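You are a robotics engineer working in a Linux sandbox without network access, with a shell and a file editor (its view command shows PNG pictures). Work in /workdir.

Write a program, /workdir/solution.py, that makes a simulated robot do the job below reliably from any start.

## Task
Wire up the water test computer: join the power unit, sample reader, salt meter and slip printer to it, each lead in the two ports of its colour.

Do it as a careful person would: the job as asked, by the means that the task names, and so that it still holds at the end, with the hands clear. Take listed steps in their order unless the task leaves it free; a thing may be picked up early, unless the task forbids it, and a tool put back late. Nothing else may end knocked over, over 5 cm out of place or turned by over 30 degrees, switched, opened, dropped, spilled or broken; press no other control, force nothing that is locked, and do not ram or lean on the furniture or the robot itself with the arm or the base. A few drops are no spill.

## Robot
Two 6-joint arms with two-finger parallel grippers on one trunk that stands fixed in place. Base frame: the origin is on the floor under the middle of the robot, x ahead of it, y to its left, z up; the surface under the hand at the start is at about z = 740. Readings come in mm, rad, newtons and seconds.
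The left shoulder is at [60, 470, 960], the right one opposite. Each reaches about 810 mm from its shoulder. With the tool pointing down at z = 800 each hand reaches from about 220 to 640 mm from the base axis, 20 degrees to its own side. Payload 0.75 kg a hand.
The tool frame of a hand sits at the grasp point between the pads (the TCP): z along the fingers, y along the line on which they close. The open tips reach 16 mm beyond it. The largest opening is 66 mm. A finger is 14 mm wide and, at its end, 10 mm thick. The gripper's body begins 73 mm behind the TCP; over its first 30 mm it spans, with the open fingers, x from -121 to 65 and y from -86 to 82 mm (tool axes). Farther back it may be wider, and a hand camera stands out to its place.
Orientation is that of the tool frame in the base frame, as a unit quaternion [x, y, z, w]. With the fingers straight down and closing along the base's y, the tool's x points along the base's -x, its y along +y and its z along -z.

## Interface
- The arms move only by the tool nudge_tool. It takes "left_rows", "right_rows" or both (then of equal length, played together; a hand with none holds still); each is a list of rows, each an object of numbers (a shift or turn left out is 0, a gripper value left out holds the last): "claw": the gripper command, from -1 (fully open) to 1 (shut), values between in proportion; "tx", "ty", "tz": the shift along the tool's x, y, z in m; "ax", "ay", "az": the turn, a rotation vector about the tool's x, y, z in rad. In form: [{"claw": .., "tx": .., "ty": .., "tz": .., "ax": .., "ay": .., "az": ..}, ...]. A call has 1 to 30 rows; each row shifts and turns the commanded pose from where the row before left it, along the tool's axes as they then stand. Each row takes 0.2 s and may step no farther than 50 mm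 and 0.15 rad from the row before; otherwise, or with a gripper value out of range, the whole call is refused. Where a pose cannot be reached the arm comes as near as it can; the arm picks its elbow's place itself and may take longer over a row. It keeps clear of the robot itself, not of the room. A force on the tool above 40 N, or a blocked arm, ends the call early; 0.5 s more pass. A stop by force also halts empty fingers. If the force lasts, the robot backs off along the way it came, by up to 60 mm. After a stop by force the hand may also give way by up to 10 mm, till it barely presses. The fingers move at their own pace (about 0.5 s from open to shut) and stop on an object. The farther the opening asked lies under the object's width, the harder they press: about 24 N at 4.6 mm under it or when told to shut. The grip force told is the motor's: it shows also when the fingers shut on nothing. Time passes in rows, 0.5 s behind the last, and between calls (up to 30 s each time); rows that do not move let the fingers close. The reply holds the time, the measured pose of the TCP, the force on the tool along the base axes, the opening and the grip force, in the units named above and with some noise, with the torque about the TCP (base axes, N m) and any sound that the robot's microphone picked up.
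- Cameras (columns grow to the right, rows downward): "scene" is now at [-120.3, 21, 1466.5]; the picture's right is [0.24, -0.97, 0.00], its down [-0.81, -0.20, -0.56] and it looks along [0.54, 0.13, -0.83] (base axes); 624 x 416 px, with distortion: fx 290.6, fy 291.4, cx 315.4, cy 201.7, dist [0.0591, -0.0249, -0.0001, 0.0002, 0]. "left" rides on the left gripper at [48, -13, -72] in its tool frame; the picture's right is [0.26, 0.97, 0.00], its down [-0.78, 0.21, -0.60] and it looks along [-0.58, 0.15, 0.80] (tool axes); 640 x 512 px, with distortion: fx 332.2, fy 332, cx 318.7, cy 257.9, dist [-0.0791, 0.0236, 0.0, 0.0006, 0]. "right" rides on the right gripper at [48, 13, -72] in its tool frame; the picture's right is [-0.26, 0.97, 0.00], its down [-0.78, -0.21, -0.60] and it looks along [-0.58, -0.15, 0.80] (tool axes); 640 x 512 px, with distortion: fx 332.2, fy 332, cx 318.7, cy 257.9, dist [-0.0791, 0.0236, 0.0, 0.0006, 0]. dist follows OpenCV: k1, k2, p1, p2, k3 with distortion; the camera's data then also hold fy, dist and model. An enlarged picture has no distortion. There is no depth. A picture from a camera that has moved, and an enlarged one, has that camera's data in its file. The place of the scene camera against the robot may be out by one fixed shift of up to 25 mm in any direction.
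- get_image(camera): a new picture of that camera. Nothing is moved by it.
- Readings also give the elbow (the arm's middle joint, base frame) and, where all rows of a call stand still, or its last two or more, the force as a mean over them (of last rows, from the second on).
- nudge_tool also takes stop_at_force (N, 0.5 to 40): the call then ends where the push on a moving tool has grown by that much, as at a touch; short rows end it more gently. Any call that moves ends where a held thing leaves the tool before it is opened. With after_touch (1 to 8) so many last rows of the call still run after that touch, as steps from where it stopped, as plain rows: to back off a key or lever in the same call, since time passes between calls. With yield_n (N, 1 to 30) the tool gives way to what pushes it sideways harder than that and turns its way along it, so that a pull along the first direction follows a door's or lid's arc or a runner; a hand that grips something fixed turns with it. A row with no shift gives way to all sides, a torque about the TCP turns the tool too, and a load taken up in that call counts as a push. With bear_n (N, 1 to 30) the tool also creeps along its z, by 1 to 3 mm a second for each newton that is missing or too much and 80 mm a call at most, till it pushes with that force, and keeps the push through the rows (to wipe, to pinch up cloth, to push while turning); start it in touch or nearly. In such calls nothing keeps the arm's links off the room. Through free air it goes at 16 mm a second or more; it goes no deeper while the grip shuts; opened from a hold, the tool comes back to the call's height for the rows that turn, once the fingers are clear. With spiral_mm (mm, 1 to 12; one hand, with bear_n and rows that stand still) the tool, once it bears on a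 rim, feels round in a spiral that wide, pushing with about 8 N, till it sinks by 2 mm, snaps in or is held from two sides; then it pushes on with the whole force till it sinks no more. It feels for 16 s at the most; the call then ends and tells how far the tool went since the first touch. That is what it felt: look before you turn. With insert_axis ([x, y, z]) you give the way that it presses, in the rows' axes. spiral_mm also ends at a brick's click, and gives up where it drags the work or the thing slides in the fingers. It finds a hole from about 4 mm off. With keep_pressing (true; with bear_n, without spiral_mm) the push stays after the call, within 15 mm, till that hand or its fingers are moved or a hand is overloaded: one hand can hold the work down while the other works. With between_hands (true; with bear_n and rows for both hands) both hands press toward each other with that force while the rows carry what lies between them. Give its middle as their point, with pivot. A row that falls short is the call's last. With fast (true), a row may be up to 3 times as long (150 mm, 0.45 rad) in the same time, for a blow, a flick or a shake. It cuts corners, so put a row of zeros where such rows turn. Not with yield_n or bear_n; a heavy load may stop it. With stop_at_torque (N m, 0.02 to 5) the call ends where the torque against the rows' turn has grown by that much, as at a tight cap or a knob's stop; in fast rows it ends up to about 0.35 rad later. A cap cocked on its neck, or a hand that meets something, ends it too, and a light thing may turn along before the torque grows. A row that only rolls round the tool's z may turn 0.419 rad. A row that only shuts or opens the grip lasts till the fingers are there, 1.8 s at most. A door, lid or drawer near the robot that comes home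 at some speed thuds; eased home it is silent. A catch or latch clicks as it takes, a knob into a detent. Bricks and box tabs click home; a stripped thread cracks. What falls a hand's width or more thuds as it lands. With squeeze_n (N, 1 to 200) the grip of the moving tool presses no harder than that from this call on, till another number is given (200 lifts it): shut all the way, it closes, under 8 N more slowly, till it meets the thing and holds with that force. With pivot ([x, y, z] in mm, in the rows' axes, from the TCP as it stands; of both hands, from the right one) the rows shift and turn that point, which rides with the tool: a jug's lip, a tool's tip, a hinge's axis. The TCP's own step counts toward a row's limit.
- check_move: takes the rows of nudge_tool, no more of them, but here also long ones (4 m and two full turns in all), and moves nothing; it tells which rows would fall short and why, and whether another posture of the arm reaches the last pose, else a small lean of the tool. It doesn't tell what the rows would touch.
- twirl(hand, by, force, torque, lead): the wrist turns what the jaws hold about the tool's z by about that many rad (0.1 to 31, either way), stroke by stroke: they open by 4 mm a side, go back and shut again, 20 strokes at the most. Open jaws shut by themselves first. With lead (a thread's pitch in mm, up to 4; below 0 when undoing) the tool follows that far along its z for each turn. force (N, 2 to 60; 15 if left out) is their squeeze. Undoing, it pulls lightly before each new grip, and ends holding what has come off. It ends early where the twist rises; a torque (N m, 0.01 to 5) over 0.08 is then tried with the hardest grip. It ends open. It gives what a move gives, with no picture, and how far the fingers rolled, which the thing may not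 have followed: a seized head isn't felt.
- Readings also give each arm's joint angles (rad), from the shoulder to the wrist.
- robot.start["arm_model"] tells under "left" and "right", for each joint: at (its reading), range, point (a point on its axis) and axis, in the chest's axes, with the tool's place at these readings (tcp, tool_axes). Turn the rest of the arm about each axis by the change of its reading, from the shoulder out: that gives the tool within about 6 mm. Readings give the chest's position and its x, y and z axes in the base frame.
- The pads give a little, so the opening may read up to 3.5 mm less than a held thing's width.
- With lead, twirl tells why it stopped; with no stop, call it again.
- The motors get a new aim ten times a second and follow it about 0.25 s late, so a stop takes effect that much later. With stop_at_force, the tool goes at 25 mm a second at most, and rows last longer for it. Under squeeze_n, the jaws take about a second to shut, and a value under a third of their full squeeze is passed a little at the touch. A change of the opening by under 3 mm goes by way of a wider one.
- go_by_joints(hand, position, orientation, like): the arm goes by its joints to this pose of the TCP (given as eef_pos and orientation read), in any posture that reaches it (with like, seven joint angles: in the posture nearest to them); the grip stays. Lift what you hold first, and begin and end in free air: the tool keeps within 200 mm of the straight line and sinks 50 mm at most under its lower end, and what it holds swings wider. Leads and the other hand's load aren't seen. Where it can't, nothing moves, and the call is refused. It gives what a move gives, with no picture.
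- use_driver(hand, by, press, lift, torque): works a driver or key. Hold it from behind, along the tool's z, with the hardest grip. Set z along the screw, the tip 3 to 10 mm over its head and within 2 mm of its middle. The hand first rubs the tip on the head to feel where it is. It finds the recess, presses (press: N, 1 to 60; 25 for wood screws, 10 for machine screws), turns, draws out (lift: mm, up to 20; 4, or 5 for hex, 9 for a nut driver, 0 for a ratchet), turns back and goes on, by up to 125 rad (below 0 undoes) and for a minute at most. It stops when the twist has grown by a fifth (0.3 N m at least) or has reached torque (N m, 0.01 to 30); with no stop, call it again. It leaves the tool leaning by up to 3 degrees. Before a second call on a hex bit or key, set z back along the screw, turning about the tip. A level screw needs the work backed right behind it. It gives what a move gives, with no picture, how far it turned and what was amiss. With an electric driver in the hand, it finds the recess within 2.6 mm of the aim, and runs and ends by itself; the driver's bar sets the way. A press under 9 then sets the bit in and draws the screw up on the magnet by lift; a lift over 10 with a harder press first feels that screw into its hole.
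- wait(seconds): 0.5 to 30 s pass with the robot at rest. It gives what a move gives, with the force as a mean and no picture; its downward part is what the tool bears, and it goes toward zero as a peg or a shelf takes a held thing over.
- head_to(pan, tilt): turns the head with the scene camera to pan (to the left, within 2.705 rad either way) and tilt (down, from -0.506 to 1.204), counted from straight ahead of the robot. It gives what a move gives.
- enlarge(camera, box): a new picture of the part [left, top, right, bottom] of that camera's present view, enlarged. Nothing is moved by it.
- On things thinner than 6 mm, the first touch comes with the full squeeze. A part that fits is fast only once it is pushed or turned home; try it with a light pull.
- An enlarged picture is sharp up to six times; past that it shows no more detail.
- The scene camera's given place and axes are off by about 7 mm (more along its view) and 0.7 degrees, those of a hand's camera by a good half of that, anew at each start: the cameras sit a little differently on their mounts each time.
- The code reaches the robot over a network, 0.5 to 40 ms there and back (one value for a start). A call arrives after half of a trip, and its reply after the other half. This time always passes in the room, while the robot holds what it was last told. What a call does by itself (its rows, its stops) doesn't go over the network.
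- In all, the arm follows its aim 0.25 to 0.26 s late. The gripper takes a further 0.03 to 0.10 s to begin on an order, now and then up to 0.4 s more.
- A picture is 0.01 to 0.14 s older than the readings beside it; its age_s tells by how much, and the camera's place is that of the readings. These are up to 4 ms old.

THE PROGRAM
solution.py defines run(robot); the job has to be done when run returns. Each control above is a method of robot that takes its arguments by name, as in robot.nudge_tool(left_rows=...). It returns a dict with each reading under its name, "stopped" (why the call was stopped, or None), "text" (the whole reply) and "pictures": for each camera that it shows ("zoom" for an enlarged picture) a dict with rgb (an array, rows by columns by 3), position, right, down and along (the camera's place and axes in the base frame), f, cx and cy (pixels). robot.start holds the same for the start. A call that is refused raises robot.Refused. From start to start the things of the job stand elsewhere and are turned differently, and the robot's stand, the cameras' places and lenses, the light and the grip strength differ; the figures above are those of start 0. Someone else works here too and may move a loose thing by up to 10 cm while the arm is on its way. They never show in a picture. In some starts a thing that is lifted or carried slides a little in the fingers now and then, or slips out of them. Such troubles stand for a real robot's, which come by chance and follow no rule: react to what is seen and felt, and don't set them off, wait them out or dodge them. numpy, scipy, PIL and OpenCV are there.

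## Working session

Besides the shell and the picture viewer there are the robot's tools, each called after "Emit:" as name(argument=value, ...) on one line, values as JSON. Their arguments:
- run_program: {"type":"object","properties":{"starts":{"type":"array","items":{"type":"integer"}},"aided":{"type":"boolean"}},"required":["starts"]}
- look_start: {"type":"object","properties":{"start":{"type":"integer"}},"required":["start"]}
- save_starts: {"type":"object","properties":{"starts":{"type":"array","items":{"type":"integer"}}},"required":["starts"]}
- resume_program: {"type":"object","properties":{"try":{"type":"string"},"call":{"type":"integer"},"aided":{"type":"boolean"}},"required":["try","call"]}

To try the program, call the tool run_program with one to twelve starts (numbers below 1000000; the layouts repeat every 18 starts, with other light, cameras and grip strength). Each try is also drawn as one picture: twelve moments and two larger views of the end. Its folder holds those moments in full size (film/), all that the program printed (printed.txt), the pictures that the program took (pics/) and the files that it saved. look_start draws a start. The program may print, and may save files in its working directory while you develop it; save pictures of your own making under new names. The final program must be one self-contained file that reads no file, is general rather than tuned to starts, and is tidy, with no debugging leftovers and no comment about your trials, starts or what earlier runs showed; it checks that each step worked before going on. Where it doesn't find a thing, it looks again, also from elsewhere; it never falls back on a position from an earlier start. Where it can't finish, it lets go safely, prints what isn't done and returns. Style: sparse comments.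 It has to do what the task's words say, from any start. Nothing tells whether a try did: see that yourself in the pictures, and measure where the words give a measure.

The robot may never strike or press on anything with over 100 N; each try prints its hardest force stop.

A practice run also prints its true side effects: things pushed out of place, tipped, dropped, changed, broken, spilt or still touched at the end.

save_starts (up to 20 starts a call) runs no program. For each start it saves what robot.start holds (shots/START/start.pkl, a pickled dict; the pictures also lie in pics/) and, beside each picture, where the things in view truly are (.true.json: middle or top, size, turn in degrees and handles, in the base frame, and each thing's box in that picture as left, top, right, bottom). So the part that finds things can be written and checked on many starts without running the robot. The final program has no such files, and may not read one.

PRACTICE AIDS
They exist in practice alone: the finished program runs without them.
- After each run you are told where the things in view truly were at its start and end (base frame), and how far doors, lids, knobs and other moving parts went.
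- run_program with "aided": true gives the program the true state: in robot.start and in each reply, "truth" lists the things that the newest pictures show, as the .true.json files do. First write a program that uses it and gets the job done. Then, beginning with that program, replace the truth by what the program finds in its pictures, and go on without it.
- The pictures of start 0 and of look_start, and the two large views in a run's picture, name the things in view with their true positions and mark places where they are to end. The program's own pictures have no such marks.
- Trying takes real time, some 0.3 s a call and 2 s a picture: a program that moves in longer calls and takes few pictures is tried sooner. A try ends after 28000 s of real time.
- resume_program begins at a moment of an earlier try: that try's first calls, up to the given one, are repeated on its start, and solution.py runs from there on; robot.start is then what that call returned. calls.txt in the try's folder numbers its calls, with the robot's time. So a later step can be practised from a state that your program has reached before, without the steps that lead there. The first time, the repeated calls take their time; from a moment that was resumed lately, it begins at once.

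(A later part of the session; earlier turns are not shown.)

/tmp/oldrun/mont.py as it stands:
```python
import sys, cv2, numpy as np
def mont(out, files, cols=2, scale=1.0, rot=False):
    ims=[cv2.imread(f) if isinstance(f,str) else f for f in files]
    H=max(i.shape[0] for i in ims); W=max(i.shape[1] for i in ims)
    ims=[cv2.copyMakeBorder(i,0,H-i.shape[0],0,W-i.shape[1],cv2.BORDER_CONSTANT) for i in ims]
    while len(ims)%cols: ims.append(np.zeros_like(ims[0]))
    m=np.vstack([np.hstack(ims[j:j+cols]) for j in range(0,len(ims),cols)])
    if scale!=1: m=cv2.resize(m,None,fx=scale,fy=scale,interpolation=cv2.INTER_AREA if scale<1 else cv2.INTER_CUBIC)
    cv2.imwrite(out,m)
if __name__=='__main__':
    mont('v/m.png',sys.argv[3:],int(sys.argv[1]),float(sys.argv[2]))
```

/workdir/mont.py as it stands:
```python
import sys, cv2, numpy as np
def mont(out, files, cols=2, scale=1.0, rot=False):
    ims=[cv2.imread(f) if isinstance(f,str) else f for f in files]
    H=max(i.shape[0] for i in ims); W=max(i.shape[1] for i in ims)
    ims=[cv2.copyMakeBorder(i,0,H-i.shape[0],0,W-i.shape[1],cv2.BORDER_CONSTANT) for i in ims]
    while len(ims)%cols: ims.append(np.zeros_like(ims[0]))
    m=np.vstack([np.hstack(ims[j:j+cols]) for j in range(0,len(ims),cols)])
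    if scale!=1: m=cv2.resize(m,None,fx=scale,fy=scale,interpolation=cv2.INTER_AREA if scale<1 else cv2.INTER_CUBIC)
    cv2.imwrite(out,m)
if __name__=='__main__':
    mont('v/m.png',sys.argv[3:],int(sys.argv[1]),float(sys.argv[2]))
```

```bash
cd /workdir; cat src/b_vision.py
```

```text
class View:
    """An enlarged (undistorted) picture, white-balanced, with the camera's pose."""

    def __init__(self, picture, camera=None):
        self.f = picture["f"]
        self.centre = np.array([picture["cx"], picture["cy"]])
        self.given = pose(picture["position"], Rotation.from_matrix(
            np.column_stack([picture["right"], picture["down"], picture["along"]])).as_matrix())
        self.camera = self.given if camera is None else camera
        rgb = cv2.GaussianBlur(picture["rgb"].astype(np.float32), (0, 0), 1.0)
        sample = rgb[::4, ::4].reshape(-1, 3) + 1
        sample = sample[sample.mean(1) > np.percentile(sample.mean(1), 30)]
        chroma = np.log(sample[:, ::2] / sample[:, 1:2])
        cast = np.median(chroma, 0)
        for width in (0.3, 0.15, 0.1):
            near = np.linalg.norm(chroma - cast, axis=1) < width
            cast = np.median(chroma[near], 0) if near.any() else cast
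        self.rgb = rgb / np.exp([cast[0], 0, cast[1]]).astype(np.float32)
        self.grey = self.rgb.mean(2)
        bright = np.clip((rgb[..., :2].min(2) - 150) / 100, 0, 1) * ndimage.maximum_filter(rgb[..., :2].min(2) > 245, 5)
        self.glare = cv2.morphologyEx(bright, cv2.MORPH_TOPHAT, np.ones((25, 25)))
        self.size = np.array(self.grey.shape[::-1])
        self.hidden = np.zeros(self.grey.shape, np.uint8)

    def project(self, points):
        c = apply(inv(self.camera), points)
        return c[..., :2] / np.maximum(c[..., 2:], 1) * self.f + self.centre

    def scale(self, points):
        """Pixels per mm at these points."""
        return self.f / np.maximum(apply(inv(self.camera), points)[..., 2], 1)

    def ray(self, pixels):
        flat = (np.asarray(pixels, float) - self.centre) / self.f
        return np.concatenate([flat, np.ones_like(flat[..., :1])], -1) @ self.camera[:3, :3].T

    def at_height(self, pixels, z):
        ray, eye = self.ray(pixels), self.camera[:3, 3]
        return eye + ray * (z - eye[2]) / np.minimum(ray[..., 2:], -1e-3)

    def shows(self, pixels):
        inside = np.all((pixels > 3) & (pixels < self.size - 4), -1)
        return inside & (sample_at(self.hidden, pixels) == 0)

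    def hide_plate(self, margin):
        eye = self.camera[:3, 3]
        edge = max(PLATE_FRONT + (PLATE_FRONT - eye[0]) * (z - TABLE) / (eye[2] - z) for z in (PLATE_TOP, PLATE_UNDERSIDE))
        pixels = np.moveaxis(np.indices(self.grey.shape)[::-1], 0, -1)
        self.hidden[self.at_height(pixels, TABLE)[..., 0] < edge + margin] = 255

    def hide_fingers(self, tool, width):
        for side in (-1, 1):
            c = finger(side, width)
            pixels = self.project(apply(tool, np.vstack([c[:4], c[:4] + 1.5 * (c[4:] - c[:4])])))
            cv2.fillConvexPoly(self.hidden, cv2.convexHull(pixels.astype(np.int32)), 255)
        margin = int(1.0 * self.scale(tool[:3, 3])) | 1
        self.hidden = cv2.dilate(self.hidden, np.ones((margin, margin), np.uint8))

    def hide_plug(self, T, colour):
        self.hidden[silhouette(self, T, colour)] = 255

    def bluish(self):
        """Black plastic is slightly blue, which shadows are not."""
        r, _, b = np.moveaxis(cv2.GaussianBlur(self.rgb, (0, 0), 1.0), -1, 0)
        return np.clip(np.log((b + 4) / (r + 4)), -0.05, 0.15)

    def tint(self, colour):
        """An image that is high on that colour and falls off at its edge."""
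        r, g, b = np.moveaxis(self.rgb, -1, 0)
        if colour == "black":
            return 250 * self.bluish() - 45 * np.log(self.grey + 4)
        if colour == "yellow":
            # Glare washes yellow out to white.
            plain = np.minimum(r, g) - b
            return np.maximum(plain, self.glare * cv2.dilate(plain, np.ones((25, 25))))
        return r - np.maximum(g, b) if colour == "red" else b - np.maximum(r, g) / 2 - r / 2

    def tints(self, colour):
        """The tint as it is and, since glare may whiten a whole edge, with such streaks filled in."""
        plain, kernel = self.tint(colour), np.ones((25, 25))
        streaks, full = cv2.morphologyEx(self.rgb.min(2), cv2.MORPH_TOPHAT, kernel), cv2.dilate(plain, kernel)
        if colour == "black":
            return plain, plain + np.clip(streaks / 30 - 0.2, 0, 1) * (full - plain)
        return plain, np.maximum(plain, np.clip(streaks / 50 - 0.3, 0, 1) * full)

    def likeness(self, colour):
        """From 0 to 1, how much each pixel looks like a lead of that colour."""
        if colour != "black":
            return np.clip((self.tint(colour) / (self.rgb.max(2) + 15) - 0.12) / 0.2, 0, 1)
        scale = np.clip(self.scale(self.at_height(self.size / 2, TABLE)), 0.9, 6.8)
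        span = int(6 * scale) | 1
        closed = lambda small: ndimage.grey_erosion(ndimage.grey_closing(np.pad(small, span), span)[span:-span, span:-span], 3)
        shade = 1 - self.grey / (coarsely(closed, self.grey) + 1)
        bluish = self.bluish()
        bluish += np.minimum(coarsely(closed, -bluish), 0)
        # Blue things tinge the table round them.
        tinged = coarsely(lambda small: ndimage.gaussian_filter(small, scale), self.likeness("blue"))
        bluish = np.minimum(bluish, np.maximum(0.15 - 2 * tinged, 0.01))
        dull = np.clip((0.35 - np.ptp(self.rgb, axis=2) / (self.rgb.max(2) + 15)) / 0.1, 0, 1)
        return np.clip((np.maximum(shade, 0.22) + 4 * bluish - 0.46) / 0.16, 0, 1) * dull


def coarsely(work, image):
    """Does this work on the image at an eighth of its size."""
    small = cv2.resize(image, None, fx=0.125, fy=0.125, interpolation=cv2.INTER_AREA)
    return cv2.resize(work(small), image.shape[::-1], interpolation=cv2.INTER_LINEAR)


def sample_at(image, pixels):
    pixels = np.asarray(pixels)
    return ndimage.map_coordinates(image, [pixels[..., 1], pixels[..., 0]], order=1, mode="nearest")


def finger(side, width):
    return (FINGER + [0, width / 2, 0]) * [1, side, 1]


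def fingers(width):
    return np.vstack([finger(side, width) for side in (-1, 1)])


def find_edges(image, pixels, normals, reach):
    """Offset along each normal to where the image falls most steeply, and by how much it falls."""
    steps = np.arange(-np.ceil(reach) - 2, np.ceil(reach) + 2.1, 0.5)
    profile = sample_at(image, pixels[:, None] + steps[None, :, None] * normals[:, None])
    fall, steps = profile[:, :-6] - profile[:, 6:], steps[3:-3]
    best = np.argmax((fall * np.exp(-0.5 * (steps / (1.2 * reach)) ** 2))[:, 1:-1], 1) + 1
    rows = np.arange(len(best))
    for _ in range(3):
        climb = (fall[rows, best + 1] > fall[rows, best]).astype(int) - (fall[rows, best - 1] > fall[rows, best])
        best = np.clip(best + climb, 1, len(steps) - 2)
    a, b, c = (fall[rows, best + k] for k in (-1, 0, 1))
    peak = (b >= a) & (b >= c)
    return steps[best] + np.clip(0.25 * (c - a) / np.maximum(2 * b - a - c, 1e-6), -0.5, 0.5), b * peak


class Fit:
    """A pose moved till a model's outlines lie on the picture's edges.

    parts holds (view, image, outline); outline(view, pose) gives model points and their outward
    image normals. prior is the expected pose, spread its doubt in mm and degrees along its own axes.
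    """

    def __init__(self, start, parts, spread, reaches=(3, 2, 1.2, 0.8, 0.5, 0.5), prior=None):
        prior = start if prior is None else prior
        pull = 1 / np.r_[spread[:3], np.radians(spread[3:])]
        self.pose, self.count, self.support, self.doubt = start, 0, 0.0, np.array(spread, float)
        for reach in reaches:
            slopes, gaps, weights = (np.concatenate(x) for x in zip(*(self.measure(*p, reach) for p in parts)))
            if len(gaps) < 8:
                self.count, self.support = 0, 0.0
                return
            off, step = to_vector(inv(prior) @ self.pose), np.zeros(6)
            for tolerance in reach * np.array([0.6, 0.4, 0.3, 0.2, 0.2]):
                w = weights / (1 + ((gaps - slopes @ step) / tolerance) ** 2) ** 2 / (0.1 + 0.3 * reach) ** 2
                system = slopes.T @ (slopes * w[:, None]) + np.diag(pull ** 2)
                step = np.linalg.solve(system, slopes.T @ (w * gaps) - pull ** 2 * off)
            self.pose = self.pose @ from_vector(step)
        self.count = len(gaps)
        self.support = float(np.mean((weights > 0.25) * np.exp(-0.5 * ((gaps - slopes @ step) / 0.25) ** 2)))
        self.doubt = np.sqrt(np.diag(np.linalg.inv(system))) * np.repeat([1, np.degrees(1)], 3)

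    def measure(self, view, image, outline, reach):
        points, normals = outline(view, self.pose)
        seen = view.shows(view.project(apply(self.pose, points)))
        points, normals = points[seen], normals[seen]
        if len(points) < 3:
            return np.zeros((0, 6)), np.zeros(0), np.zeros(0)
        pixels = view.project(apply(self.pose, points))
        scale = view.scale(apply(self.pose, points).mean(0))
        offsets, strengths = find_edges(image, pixels, normals, max(reach * scale, 1.5))
        moved = [view.project(apply(self.pose @ from_vector(1e-4 * e), points)) - pixels for e in np.eye(6)]
        slopes = np.column_stack([np.sum(m * normals, 1) for m in moved]) / 1e-4
        weights = np.clip(strengths / max(0.5 * np.percentile(strengths, 70), 6), 0, 1) ** 2
        weights *= view.shows(pixels + offsets[:, None] * normals)
        return slopes / scale, offsets / scale, weights


def along_edges(view, T, edges, inside, spacing=1.0):
    """Points along straight model edges, with image normals that point away from the point inside."""
    points, normals = [], []
    for a, b in edges:
        count = max(1, int(round(np.linalg.norm(b - a) / spacing)))
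        pa, pb, pc = view.project(apply(T, [a, b, inside]))
        normal = unit((pb - pa)[::-1] * [1, -1])
        points.append(a + (b - a) * (np.arange(count)[:, None] + 0.5) / count)
        normals.append(np.tile(normal * np.sign(normal @ (pa - pc)), (count, 1)))
    return np.vstack(points), np.vstack(normals)


def finger_outline(width):
    def outline(view, T):
        found = []
        for side in (-1, 1):
            c = finger(side, width)
            edges = [(c[0], c[2]), (c[1], c[1] + 0.6 * (c[5] - c[1])), (c[2], c[2] + 0.6 * (c[6] - c[2]))]
            if side * inv(T)[1] @ view.camera[:, 3] < width / 2 - 3:
                edges.append((c[0], c[1]))
            found.append(along_edges(view, T, edges, c[[0, 1, 2, 5, 6]].mean(0)))
        return tuple(np.vstack(x) for x in zip(*found))
    return outline


def plug_solids(view, T, colour):
    """Point clouds whose hulls are the body, the boot, the lead's first stretch and the pin."""
    eye = unit(apply(inv(T), view.camera[:3, 3]))
    across = unit(np.cross(eye, [0.8, 0.6, 0]))
    ball = ring(12) @ np.array([across, np.cross(eye, across)]) * BODY_ROUND
    body = (corners(BODY - BODY_ROUND)[:, None] + ball).reshape(-1, 3)
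    boot, lead = (np.vstack([np.column_stack([np.full(12, x), ring(12) * r]) for x, r in ends])
                  for ends in (BOOT, ((BOOT[1][0], 3.5), (-45, 4.0))))
    length, wide, high = PIN[colour]
    return body, boot, lead, corners((length / 2, wide, high)) + [BODY[0] + length / 2, 0, 0]


def silhouette(view, T, colour, parts=slice(None)):
    mask = np.zeros_like(view.hidden)
    for solid in plug_solids(view, T, colour)[parts]:
        outline = cv2.convexHull(view.project(apply(T, solid)).astype(np.int32))
        cv2.fillConvexPoly(mask, outline, 1)
        cv2.polylines(mask, [outline], True, 1, int(1.6 * view.scale(T[:3, 3])) + 1)
    return mask > 0


def hull(pixels):
    return cv2.convexHull(pixels.astype(np.float32), returnPoints=False).ravel()


def plug_outline(colour, foremost=np.inf):
    def outline(view, T):
        solids = plug_solids(view, T, colour)
        pixels = [view.project(apply(T, s)) for s in solids]
        orders = [hull(p) for p in pixels]
        margin = 0.6 * view.scale(T[:3, 3])
        from_front = apply(inv(T), view.camera[:3, 3])[0] > BODY[0]
        found = []
        for k in (0, 1):
            loop = solids[k][orders[k]]
            edges = [(a, b) for a, b in zip(loop, np.roll(loop, 1, 0)) if np.linalg.norm(a - b) > 0.5]
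            points, normals = along_edges(view, T, edges, loop.mean(0))
            keep = points[:, 0] < foremost
            for other in (1 - k, 2, 3)[:2 + from_front]:
                shape = pixels[other][orders[other]].astype(np.float32)
                keep &= [cv2.pointPolygonTest(shape, tuple(p), True) < -margin
                         for p in view.project(apply(T, points))]
            found.append((points[keep], normals[keep]))
        return tuple(np.vstack(x) for x in zip(*found))
    return outline


def oval_outline(wide, high, count):
    def outline(view, T):
        points = np.column_stack([np.zeros(count), ring(count) * [wide, high]])
        pixels = view.project(apply(T, points))
        normals = unit((np.roll(pixels, 1, 0) - np.roll(pixels, -1, 0))[:, ::-1] * [1, -1])
        return points, normals * np.sign(np.sum(normals * (pixels - pixels.mean(0)), 1))[:, None]
    return outline


def hole_outline(colour):
    wide, high = HOLE[colour]
    if colour not in FLAT_PINS:
        return oval_outline(wide, high, 24)
    edges = [(np.array([0, -wide + 0.7, s * high]), np.array([0, wide - 0.7, s * high])) for s in (-1, 1)]
    edges += [(np.array([0, s * wide, -high + 0.7]), np.array([0, s * wide, high - 0.7])) for s in (-1, 1)]
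    return lambda view, T: along_edges(view, T, edges, np.zeros(3), 0.5)


def slide(T, parts, offsets):
    """Of the pose shifted by each of these offsets, the one whose outlines meet the most edge."""
    score = np.zeros(len(offsets))
    for view, image, outline in parts:
        points, normals = outline(view, T)
        blur = max(0.4 * view.scale(T[:3, 3]), 1)
        soft = cv2.GaussianBlur(image, (0, 0), blur)
        slopes = [cv2.Sobel(soft, cv2.CV_32F, *d, scale=blur / 8) for d in ((1, 0), (0, 1))]
        pixels = view.project(apply(T, points)[None] + offsets[:, None])
        seen = view.shows(pixels)
        gx, gy = (sample_at(s, pixels) for s in slopes)
        fall = -(gx * normals[:, 0] + gy * normals[:, 1])
        score += np.sum(seen * np.maximum(fall, 0) ** 3 / (gx ** 2 + gy ** 2 + 1) / (np.abs(fall) + 4), 1)
    return pose(offsets[np.argmax(score)]) @ T


def grid(*spans):
    """All offsets within (reach, step) along each axis."""
    axes = [np.arange(-int(reach / step), int(reach / step) + 1) * step for reach, step in spans]
    return np.stack(np.meshgrid(*axes), -1).reshape(-1, len(spans)).astype(float)


def fit_mount(shots):
    """The hand camera's true place in the tool frame, from (view, opening) pictures of the fingers."""
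    parts = [(view, -view.grey, finger_outline(width)) for view, width in shots]
    start = slide(np.eye(4), parts, grid((14, 1.4), (14, 1.4), (14, 1.4)))
    fit = Fit(start, parts, (10, 10, 10, 0.5, 0.5, 0.5), (2, 1.5, 1, 0.6, 0.5, 0.5), np.eye(4))
    return inv(fit.pose) @ shots[0][0].camera, fit.support


def plug_template(view, T, colour, zoom):
    """Weights round the plug's middle: positive on body, boot and lead, negative just outside."""
    size = int(44 * view.scale(T[:3, 3]) * zoom)
    middle = view.project(T[:3, 3])
    masks = np.zeros((5, 2 * size + 1, 2 * size + 1), np.uint8)
    core = corners((7, 1.3, 1.3)) + [BOOT[1][0] - 7, 0, 0]
    for mask, solid in zip(masks, (*plug_solids(view, T, colour), core)):
        pixels = (view.project(apply(T, solid)) - middle) * zoom + size
        cv2.fillConvexPoly(mask, cv2.convexHull(np.round(pixels * 8).astype(np.int32)), 1, shift=3)
    body, boot, lead, pin, core = masks > 0
    gap = cv2.distanceTransform((~(body | boot)).astype(np.uint8), cv2.DIST_L2, 3) * 44 / size
    rim = (gap > 1) & (gap < 6) & ~lead & ~(pin & (colour == "black"))
    parts = ((0.72, body), (0.16, boot & ~body), (0.12, core & ~body & ~boot), (-0.9, rim))
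    return sum(weight * mask / max(mask.sum(), 1) for weight, mask in parts).astype(np.float32)


def search_plugs(view, colour, allowed, guess=None):
    """Lying plugs of this colour at allowed places, as (score, pose), the best first."""
    height = TABLE + BODY[2] if guess is None else guess[2, 3]
    scale = view.scale(view.at_height(view.size / 2, height) if guess is None else guess[:3, 3])
    zoom = min(1.0, 1.2 / scale)
    small, unknown = (cv2.resize(image.astype(np.float32), None, fx=zoom, fy=zoom, interpolation=cv2.INTER_AREA)
                      for image in (view.likeness(colour) * (view.hidden == 0), view.hidden > 0))
    mass = cv2.GaussianBlur(small, (0, 0), 5 * scale * zoom)
    blob = mass - 0.6 * cv2.GaussianBlur(small, (0, 0), 16 * scale * zoom)
    peaks = np.argwhere((blob == ndimage.maximum_filter(blob, 11)) & (mass > 0.55))
    peaks = peaks[np.argsort(-blob[tuple(peaks.T)])][:, ::-1]
    places = view.at_height((peaks + 0.5) / zoom - 0.5, height)
    pad = int(150 * scale * zoom)
    padded = cv2.copyMakeBorder(small + 0.4 * unknown, pad, pad, pad, pad, cv2.BORDER_CONSTANT, value=0.4)

    def match(peak, place, yaw):
        template = plug_template(view, pose(place) @ turn(z=yaw), colour, zoom)
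        play = 12
        low, high = peak + pad - len(template) // 2 - play, peak + pad + len(template) // 2 + play + 1
        scores = cv2.matchTemplate(padded[low[1]:high[1], low[0]:high[0]], template, cv2.TM_CCORR)
        _, score, _, at = cv2.minMaxLoc(scores)
        score -= 0.08 * (abs(wrap(yaw - (0 if guess is None else heading(guess)))) > 100)
        return score, pose(view.at_height((peak + at - play + 0.5) / zoom - 0.5, height)) @ turn(z=yaw)

    found = []
    for peak, place in [c for c in zip(peaks, places) if allowed(c[1]) and view.scale(c[1]) < 2.4 * scale][:8]:
        rough = max((match(peak, place, yaw) for yaw in range(0, 360, 15)), key=lambda m: m[0])[1]
        found.append(max((match(peak, place, heading(rough) + d) for d in range(-9, 10, 3)), key=lambda m: m[0]))
    return distinct([f for f in found if f[0] > 0.4], 17)


def distinct(found, gap):
    kept = []
    for item in sorted(found, key=lambda f: -f[0]):
        if all(np.linalg.norm(item[1][:3, 3] - other[1][:3, 3]) > gap for other in kept):
            kept.append(item)
    return kept


def first_good(fits, enough):
    """Of these fits, the first that is good enough, or else the best."""
    best = next(fits)
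    while best.support < enough and (fit := next(fits, None)):
        best = fit if fit.support > best.support + 0.06 else best
    return best


def fit_plug(view, colour, guess, spread):
    """A lying plug. Its top face alone looks like a whole plug farther off, so other starts are tried too."""
    def fits():
        sight = unit(view.camera[:3, 3] - guess[:3, 3])
        for search, image in itertools.product((False, True), view.tints(colour)):
            parts = [(view, image, plug_outline(colour))]
            for start in (guess, pose(12 * sight) @ guess):
                start = slide(start, parts, grid((12, 1), (12, 1), (0, 1))) if search else start
                yield Fit(start, parts, spread, (4, 3, 2, 1.2, 0.8, 0.5, 0.5))
    return first_good(fits(), 0.9)


def fit_held(view, colour, guess, search=False):
    """The plug between the pads, where it can only have slid and pitched."""
    parts = [(view, view.tint(colour), plug_outline(colour))]
    spread, reaches = (3, 0.7, 3, 1, 4, 1), (3, 2, 1.2, 0.8, 0.5, 0.5)
    best = Fit(guess, parts, spread, reaches)
    # The front may merge with the disc behind it; where the rear fits, nothing has slid far.
    rear = [(view, parts[0][1], plug_outline(colour, -8))]
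    if search and best.support < 0.75 and Fit(guess, rear, (2, 0.7, 2, 1, 3, 1), reaches[1:]).support < 0.63:
        offsets = grid((12, 1), (0, 1), (9, 1)) @ guess[:3, :3].T
        fits = [Fit(slide(guess @ turn(y=pitch), parts, offsets), parts, spread, reaches[1:]) for pitch in range(-30, 31, 10)]
        best = max([best] + fits, key=lambda fit: fit.support * min(fit.count, 50) - 18 * abs(to_vector(inv(guess) @ fit.pose)[4]))
    return best


def lead_shadow(view, colour, plug):
    """For each point of AROUND a lying plug, whether this view leaves room for a lead there."""
    whole, pin = (silhouette(view, plug, colour, parts) for parts in (slice(None), slice(3, None)))
    masks = [view.likeness(c) * ~(whole if c == colour else pin & (c == "black")) for c in COLOURS]
    image = np.pad(np.max([*masks, view.hidden > 0], 0), 1, constant_values=1)
    return sample_at(image, view.project(apply(plug, AROUND)) + 1)


def port_parts(view, colour):
    pale = -view.rgb.min(2)
    hole = pale if colour in ("black", "blue", "red") else -view.grey
    return [(view, pale, oval_outline(DISC, DISC, 90)), (view, hole, hole_outline(colour))]


def disc_likeness(view, colour, white_share=15):
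    if colour != "black":
        return view.likeness(colour)
    dull = np.ptp(view.rgb, axis=2) < 0.3 * (view.rgb.max(2) + 15)
    return np.clip(2.2 - 3 * view.grey / np.percentile(view.grey, 100 - white_share), 0, 1) * dull


def fit_port(view, colour, guess, reach, spread, least=30):
    parts = port_parts(view, colour)
    sight = unit(guess[:3, 3] - view.camera[:3, 3])
    across = unit(np.cross(sight, [0, 0, 1]))
    offsets = grid((reach, 2.5), (reach, 1.0), (reach, 1.0)) @ [sight, across, np.cross(sight, across)]
    start = slide(guess, [(view, parts[0][1], oval_outline(DISC, DISC, 36))], offsets)
    rough = Fit(start, parts[:1], spread, (1.5, 1, 0.7), guess)
    fit = Fit(rough.pose, parts, spread, (0.8, 0.6, 0.5, 0.5), guess)
    within = view.project(apply(fit.pose, np.column_stack([np.zeros(48), ring(48) * 11])))
    within = within[view.shows(within)]
    if fit.count < least or len(within) < 8 or np.mean(sample_at(disc_likeness(view, colour, 0.5), within)) < 0.5:
        fit.support = 0.0
    return fit


def search_ports(view, colour):
    """Free ports of this colour on upright faces toward the robot, as (score, pose)."""
    height = TABLE + PORT_HEIGHT
    pale = view.rgb.min(2)
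    inside = disc_likeness(view, colour)
    middle = view.at_height(view.size / 2, height)
    half = int(18 * view.scale(middle))

    def band(radius):
        mask = np.zeros((2 * half + 1, 2 * half + 1), np.float32)
        pixels = view.project(middle + np.column_stack([np.zeros(48), ring(48) * radius])) - view.project(middle)
        np.add.at(mask, tuple(np.clip(np.round(pixels + half).astype(int), 0, 2 * half).T[::-1]), 1 / 48)
        return mask

    response = cv2.filter2D(pale, -1, band(DISC + 0.7) - band(DISC - 3.5)) * cv2.filter2D(inside, -1, band(11))
    peaks = np.argwhere((response == ndimage.maximum_filter(response, half)) & (response > 5))
    found = []
    for peak in sorted(peaks, key=lambda p: -response[tuple(p)])[:8]:
        guess = pose(view.at_height(peak[::-1], height))
        fit = Fit(guess, [(view, -pale, oval_outline(DISC - 0.4, DISC - 0.4, 48))], (25, 25, 25, 1, 1, 7), (3, 2, 1.5))
        points = np.column_stack([np.zeros(48), ring(48)])
        rim, within = (view.project(apply(fit.pose, points * r)) for r in (DISC + 0.6, DISC - 3.5))
        step = sample_at(pale, rim) - sample_at(pale, within)
        score = np.mean((step > max(0.35 * np.median(step), 12)) * sample_at(inside, within) * view.shows(rim))
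        if score > 0.6:
            found.append((score + 0.2 * fit.support, pose(view.at_height(view.project(fit.pose[:3, 3]), height))))
    return found


def table_map(view, image):
    """The image as seen from straight above, on the points of MAP."""
    return cv2.remap((image * (view.hidden == 0)).astype(np.float32), view.project(MAP).astype(np.float32), None,
                     cv2.INTER_LINEAR)


def map_distance(mask):
    return ndimage.distance_transform_edt(~mask) * MAP_STEP


def search_gaps(view, colour, over, allowed):
    """Where the lead of this colour is broken by the lead of another that lies over it."""
    tint, grey = table_map(view, view.tint(colour)), table_map(view, view.grey)
    masks = {c: table_map(view, view.likeness(c)) > 0.6 for c in COLOURS[1:] if c != over}
    labels, count = ndimage.label(masks.pop(colour) & (tint > 0.5 * ndimage.maximum_filter(tint, 9)), np.ones((3, 3)))
    pieces = [map_distance(labels == k) for k in range(1, count + 1) if np.sum(labels == k) > 45]
    clear = (map_distance(np.any([grey < 1, *masks.values()], 0)) > 4) & (grey < 0.75 * ndimage.maximum_filter(grey, 9)) & allowed(MAP)
    spans = [np.maximum(a, b) + 100 * ~clear for a, b in itertools.combinations(pieces, 2)]
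    return [MAP.reshape(-1, 3)[span.argmin()] for span in spans if span.min() < 8]


def search_crossings(view, bright, dark, allowed):
    """Where these two leads cross: round such a place their colours take turns."""
    masks = {colour: table_map(view, view.likeness(colour)) > 0.6 for colour in COLOURS[1:]}
    grey = table_map(view, view.grey)
    masks["black"] = (grey < 0.68 * ndimage.grey_closing(grey, 7)) & (map_distance(np.any([grey < 1, *masks.values()], 0)) > 3.5)
    cells = np.argwhere((map_distance(masks[bright]) < 3) & (map_distance(masks[dark]) < 16) & allowed(MAP))
    signs, votes = masks[bright] * 1.0 - masks[dark], np.zeros(MAP.shape[:2])
    for cell, radius in itertools.product(cells, (11, 15, 19, 24, 30, 36)):
        around = sample_at(signs, cell[::-1] + ring(150) * radius / MAP_STEP)
        around = around[np.abs(around) > 0.5] > 0
        votes[tuple(cell)] += np.sum(around != np.roll(around, 1)) == 4
    labels, count = ndimage.label(ndimage.binary_dilation(votes >= 3, iterations=5))
    spots = [votes * (labels == k) for k in range(1, count + 1)]
    return [MAP[spot == spot.max()].mean(0) for spot in spots if np.sum(spot >= 3) > 5]


def fit_seated(view, colour, guess, reach):
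    """A port with a plug in it: the fits of the port's rim and of the plug."""
    hidden = view.hidden.copy()
    rim = [(view, -view.rgb.min(2), oval_outline(DISC - 0.2, DISC - 0.2, 72))]
    sight = unit(guess[:3, 3] - view.camera[:3, 3])
    across = unit(np.cross(sight, [0, 0, 1]))
    place = slide(guess, rim, grid((reach, 0.7), (reach, 0.7)) @ [across, np.cross(sight, across)])
    view.hide_plug(place @ shift(-BODY[0]), colour)
    port = Fit(place, rim, (6, 6, 6, 1, 1, 3), (1.5, 1, 0.8))
    view.hidden = hidden
    parts = [(view, view.tint(colour), plug_outline(colour))]
    place = slide(port.pose @ shift(-BODY[0] - 5), parts, grid((7, 0.5), (2, 0.5)) @ port.pose[:3, :2].T)
    return port, Fit(place, parts, (5, 0.7, 0.2, 1, 0.5, 4), (1.5, 1, 0.8))


def front_gap(view, port):
    """How far a plug stands off its port, from its front edge, which is lighter than the port behind it."""
    sight = unit(apply(inv(port), view.camera[:3, 3]) * [1, 0, 1])
    edge = [-BODY_ROUND, 0, BODY[2] - BODY_ROUND] + BODY_ROUND * np.cross([0, 1, 0], sight)
    gaps = np.arange(-2, 12, 0.1)
    points = edge + np.array([[(-gap, y, 0) for y in range(-4, 5)] for gap in gaps])
    shade = np.log(sample_at(view.grey, view.project(apply(port, points))).mean(1) + 10)
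    return gaps[np.argmax(ndimage.gaussian_filter1d(shade, 4, order=1))]
```

```bash
cd /workdir; grep -c TOPPLE runs/0{33,34,39,40,42}_*/log.txt | grep -v ":0"; grep -c "DRAG\|no arm could" runs/0{33,34,39,40,42}_*/log.txt | grep -v ":0"; sed -n 1,400p runs/043_start2/log.txt | grep -n "TOPPLE" | head -20; cat lf.sh; cat pl.sh
```

```text
runs/034_start170/log.txt:48
150:#220 p34 TOPPLE
160:#241 p38 TOPPLE
165:#251 p40 TOPPLE
170:#261 p42 TOPPLE
175:#271 p44 TOPPLE
180:#282 p46 TOPPLE
#!/bin/bash
# lf.sh run from to [extra regex to drop]
awk -v a=${2:-0} -v b=${3:-99999} '{ if ($0 ~ /^#/) {n=substr($1,2)+0}; if (n>=a && n<=b) print }' /workdir/runs/$1/log.txt | grep -v -E "^#[0-9]+ p[0-9]+ (front|calibration|stand|ports|${4:-zzz}) " | sed "s/(the readings.*//; s/'stops so far[^']*', //; s/the //g; s/stopped in row . (\(left\|right\) hand): force on tool passed its limit at/STOP/" | cut -c1-${W:-130}
#!/bin/bash
awk -v a=${2:-0} -v b=${3:-99999} '{ if ($0 ~ /^#/) {n=substr($1,2)+0}; if (n>=a && n<=b) print }' /workdir/runs/$1/log.txt | grep -E "plan|untangle|crossings|Trouble|pop|thud|CAME|MOVED|TOW|TOPPLE|EXCEP" | sed 's/the //g; s/ port of / /; s/ tilt / t/; s/\.00//g; s/ 747 / /g; s/ spot None//; s/ cost / c/; s/stopped in row.*limit at/STOP/; s/(readings.*//' | cut -c1-120
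```

```bash
cd /workdir; W=150 ./lf.sh 043_start2 195 290; cat sq.py
```

```text
#195 p30 loose blue ((0.69, <200 87 747 y-72>), (0.61, <449 219 747 y3>))
#195 p30 loose red ((0.95, <311 -134 747 y-6>))
#195 p30 loose yellow ((0.97, <362 -180 747 y-6>), (0.97, <394 -30 747 y-9>))
#196 p30 check left hand would fall short: row 3 (row 3: arm would meet robot's body; short by 26.0 mm and 0.0 rad; another posture of th
#196 p30 TEST before blue <200 87 747 y-72> False
#197 p30 DRAG blue port of computer <200 87 747 y-72> left 0.00 [-4.2 0.0 -9.1] [70.0 0.0 0.0]
#199 p31 plug blue 0.98 0.93 [-9.9 14.3 8.3 -1.8 -1.9 4.4]
#201 p32 plug blue 0.97 0.94 [1.2 1.3 1.6 -0.5 -2.0 4.8]
#204 p32 drag [0.1 1.9 3.1] [-3.0 5.0 9.7]
#205 p32 dragged [71.5 -0.2 -0.9] [-9.0 8.8 3.2]
#210 p32 loose black ((0.96, <372 71 747 y-6>), (0.71, <358 -81 747 y-6>), (0.42, <221 -142 747 y-90>))
#210 p32 loose blue ((0.96, <245 113 747 y-66>))
#210 p32 loose red ((0.95, <311 -134 747 y-6>))
#210 p32 loose yellow ((0.97, <362 -180 747 y-6>), (0.97, <394 -30 747 y-9>))
#210 p32 TEST after blue <245 113 747 y-66>
#213 p32 loose black ((0.95, <372 71 747 y-6>), (0.70, <358 -81 747 y-6>), (0.42, <221 -70 747 y89>))
#213 p32 loose blue ((0.96, <245 113 747 y-66>))
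#213 p32 loose red ((0.95, <311 -134 747 y-6>))
#213 p32 loose yellow ((0.97, <362 -180 747 y-6>), (0.97, <394 -30 747 y-9>))
#213 p32 TEST bring red <311 -134 747 y-6> <426 -186 747 y0> 0.00 [0.0 1.0 0.0]
#215 p33 plug red 0.94 0.68 [-0.3 -0.0 -0.8 -9.6 1.8 2.9]
#217 p34 plug2 [0.0 0.0 0.0 -3.0 3.0 0.1] 0.49 clutter (0, 0, 0, 0, 0, 0, 1, 3, 3, 3, 3, 2, 0, 0)
#219 p34 miss [0.7 -0.3 0.6]
#220 p34 grip -3.00 0 13.90
#220 p34 TOPPLE
#225 p35 plug red 0.86 0.50 [23.1 -18.7 -8.3 -8.8 -1.7 8.2]
#227 p36 plug2 [0.0 0.0 0.0 0.2 -2.5 0.0] 0.52 clutter (38, 32, 32, 51, 74, 86, 86, 76, 64, 45, 45, 48, 45, 35)
#229 p36 miss [-2.4 -0.2 0.0]
#231 p36 grip -17.00 0 13.90
#231 p36 TOW
#236 p37 plug red 0.96 0.54 [-0.6 7.0 2.1 3.8 0.4 4.1]
#238 p38 plug2 [0.0 0.0 0.0 -10.3 3.0 0.3] 0.62 clutter (9, 5, 1, 0, 0, 0, 0, 0, 0, 1, 1, 1, 0, 0)
#240 p38 miss [1.2 0.0 -0.4]
#241 p38 grip -3.00 0 14.00
#241 p38 TOPPLE
#246 p39 plug red 0.89 0.58 [17.1 18.5 -3.4 -6.4 -1.0 25.4]
#248 p40 plug2 [0.0 0.0 0.0 -2.6 0.1 0.0] 0.55 clutter (0, 0, 0, 0, 0, 0, 0, 1, 3, 17, 37, 58, 70, 79)
#250 p40 miss [-0.3 -0.4 -0.8]
#251 p40 grip -3.00 0 13.90
#251 p40 TOPPLE
#256 p41 plug red 0.93 0.56 [12.5 -18.8 1.8 -0.4 -0.1 -12.7]
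#258 p42 plug2 [0.0 0.0 0.0 -1.8 0.8 0.0] 0.55 clutter (0, 0, 0, 0, 0, 0, 1, 1, 2, 2, 2, 1, 1, 0)
#260 p42 miss [-0.7 0.5 0.1]
#261 p42 grip -3.00 0 13.90
#261 p42 TOPPLE
#266 p43 plug red 0.92 0.56 [9.5 -12.7 -1.7 -5.4 0.4 -0.9]
#268 p44 plug2 [0.0 0.0 0.0 -3.8 2.8 0.1] 0.53 clutter (69, 46, 24, 8, 2, 1, 3, 3, 4, 5, 5, 5, 4, 0)
#270 p44 miss [1.0 -1.6 -1.1]
#271 p44 grip -3.00 0 13.90
#271 p44 TOPPLE
#276 p45 plug red 0.93 0.57 [6.1 -12.8 1.1 -4.1 -0.4 -2.1]
#278 p46 plug2 [0.0 0.0 0.0 -7.9 -0.5 -0.0] 0.44 clutter (87, 57, 29, 10, 3, 0, 0, 0, 0, 0, 0, 0, 0, 0)
#280 p46 miss [1.3 1.5 2.3]
#282 p46 grip -3.00 0 13.40
#282 p46 TOPPLE
#286 p46 TEST trouble fingers did not close cleanly on red plug
# sq.py run [from to]: top-down strips of the surveys before each plan
from ba import *
run=sys.argv[1]; a,b=(int(x) for x in sys.argv[2:4]) if len(sys.argv)>2 else (0,9999)
ims=[];last=None
def strip2(call):
    ns=sorted(int(f.split('/s')[-1][:-4]) for f in glob.glob(f'runs/{run}/dbg/s*.pkl')); ns=[n for n in ns if n<call][-3:]
    vs=[View(pickle.load(open(f'runs/{run}/dbg/s{n:03d}.pkl','rb'))) for n in ns]
    P=np.stack(np.meshgrid(np.arange(X+50,X-290,-2.),np.arange(Y+490,Y-470,-2.),[748],indexing='ij'),-1)[:,:,0]
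    out=np.zeros(P.shape[:2]+(3,),np.float32)
    for v in vs:
        im=cv2.remap(v.rgb,v.project(P).astype(np.float32),None,cv2.INTER_LINEAR); m=cv2.erode((im.min(2)>0).astype(np.uint8),np.ones((3,3)))>0; out[m]=im[m]
    return ns[0],(255*(np.clip(out[...,::-1],0,255)/255)**0.65).astype(np.uint8).copy()
L=open(f'runs/{run}/log.txt').read().split('\n')
p=np.array(re.findall(r'<(\S+) (\S+) \S+ y',[l for l in L if ' ports (' in l][0]),float); X=np.median(p[:,0]); Y=np.median(p[:,1])
px=lambda x,y:(int((Y+490-y)/2),int((X+50-x)/2))
for l in L:
    if ' plan ' not in l: continue
    c=int(l.split()[0][1:])
    if not a<=c<=b: continue
    n,im=strip2(c)
    if n==last: ims.pop()
    last=n; q=np.array(re.findall(r'<(\S+) (\S+) \S+ y',l),float); w=l.split()
    cv2.circle(im,px(*q[0]),12,(0,255,0),1)
    if len(q)>1: cv2.arrowedLine(im,px(*q[0]),px(*q[1]),(0,255,0),1,tipLength=.1)
    cv2.putText(im,f'{c} {w[4]} {w[8][:5]}',(3,165),0,.5,(0,255,255),1); ims.append(im)
mont('v/m.png',ims[:18],3,1)
```

```bash
cd /workdir; ls runs/043_start2/dbg | head -5; python3 mont.py 5 0.5 $(for n in 033 034 035 036 037 038 039 040 041 042; do echo runs/043_start2/dbg/$n.jpg; done); W=150 ./lf.sh 034_start170 0 9999 | grep -B6 -A1 TOPPLE | head -50
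```

```text
001.jpg
001.pkl
002.jpg
002.pkl
003.jpg
#505 p91 loose black ((0.90, <295 13 747 y-59>))
#506 p91 plan black port of computer <295 13 747 y-59> left tilt -15.00 cost 13.49 spot <304 282 747 y0> 
#508 p92 plug black 0.88 0.81 [-4.9 -0.5 -6.6 2.4 -0.2 -5.7]
#510 p93 plug2 [0.0 0.0 0.0 2.7 -3.1 0.1] 0.85 clutter (0, 0, 0, 0, 0, 0, 0, 0, 0, 1, 1, 1, 0, 0)
#512 p93 miss [1.3 -1.0 -0.6]
#513 p93 grip -3.00 0 14.00
#513 p93 TOPPLE
#519 p94 plug black 0.84 0.82 [-2.6 -16.1 -9.0 -1.7 0.0 -16.3]
#521 p95 plug2 [0.0 0.0 0.0 -0.5 -0.6 -0.0] 0.78 clutter (0, 0, 0, 0, 0, 0, 0, 0, 3, 9, 9, 9, 13, 34)
#523 p95 miss [0.6 -1.4 2.0]
#525 p95 grip -3.00 0 13.80
#525 p95 TOPPLE
#531 p96 plug black 0.91 0.75 [0.7 17.7 2.1 3.6 -1.2 21.6]
#533 p97 plug2 [0.0 0.0 0.0 1.6 -0.1 0.0] 0.82 clutter (0, 0, 0, 0, 0, 0, 0, 0, 0, 1, 1, 0, 0, 0)
#535 p97 miss [0.1 -1.2 0.1]
#536 p97 grip -3.00 0 13.80
#536 p97 TOPPLE
#542 p98 plug black 0.90 0.82 [-0.7 -13.3 -1.4 0.9 0.5 -15.7]
#544 p99 plug2 [0.0 0.0 0.0 -0.5 -0.7 -0.0] 0.77 clutter (0, 0, 0, 0, 0, 0, 0, 0, 0, 3, 3, 3, 0, 4)
#546 p99 miss [-0.5 -0.9 1.2]
#547 p99 grip -3.00 0 14.10
#547 p99 TOPPLE
#553 p100 plug black 0.92 0.77 [0.5 16.9 0.3 1.5 1.0 18.5]
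#555 p101 plug2 [0.0 0.0 0.0 0.6 -0.6 0.0] 0.83 clutter (0, 0, 0, 0, 0, 0, 0, 1, 1, 1, 1, 0, 0, 20)
#557 p101 miss [2.0 1.5 0.7]
#558 p101 grip -3.00 0 14.10
#558 p101 TOPPLE
#564 p102 plug black 0.90 0.81 [-6.0 -16.4 -2.0 0.2 0.5 -20.5]
#566 p103 plug2 [0.0 0.0 0.0 -0.7 -1.3 -0.0] 0.78 clutter (0, 0, 0, 0, 0, 0, 0, 0, 2, 6, 9, 13, 15, 22)
#568 p103 miss [0.3 -1.8 0.7]
#569 p103 grip -3.00 0 14.10
#569 p103 TOPPLE
#575 p104 plug black 0.94 0.78 [3.8 17.0 1.1 -0.7 0.8 17.1]
#577 p105 plug2 [0.0 0.0 0.0 -0.6 -0.4 -0.0] 0.84 clutter (0, 0, 0, 0, 0, 0, 0, 0, 1, 1, 1, 0, 20, 75)
#579 p105 miss [1.2 -1.7 -0.3]
#580 p105 grip -3.00 0 13.90
#580 p105 TOPPLE
Trouble: fingers did not close cleanly on black plug.
#591 p105 loose black ((0.85, <293 1 747 y-72>))
#592 p105 plan black port of computer <293 1 747 y-72> left tilt 0.00 cost 23.13 spot <316 228 747 y18> 
#594 p106 plug black 0.91 0.72 [-2.7 -0.6 -5.7 -1.2 -1.0 -5.5]
#596 p107 plug2 [0.0 0.0 0.0 0.2 -0.1 0.0] 0.70 clutter (5, 5, 3, 0, 0, 0, 0, 0, 0, 1, 1, 1, 0, 0)
#598 p107 miss [0.7 -1.5 2.7]
#600 p107 grip -3.00 0 13.80
#600 p107 TOPPLE
#606 p108 plug black 0.92 0.67 [-0.0 16.3 -1.0 2.3 0.4 17.9]
#608 p109 plug2 [0.0 0.0 0.0 2.2 -1.8 0.0] 0.71 clutter (0, 0, 0, 0, 1, 1, 2, 3, 3, 2, 2, 14, 86, 118)
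#610 p109 miss [-0.2 0.4 0.6]
#611 p109 grip -3.00 0 14.20
#611 p109 TOPPLE
```

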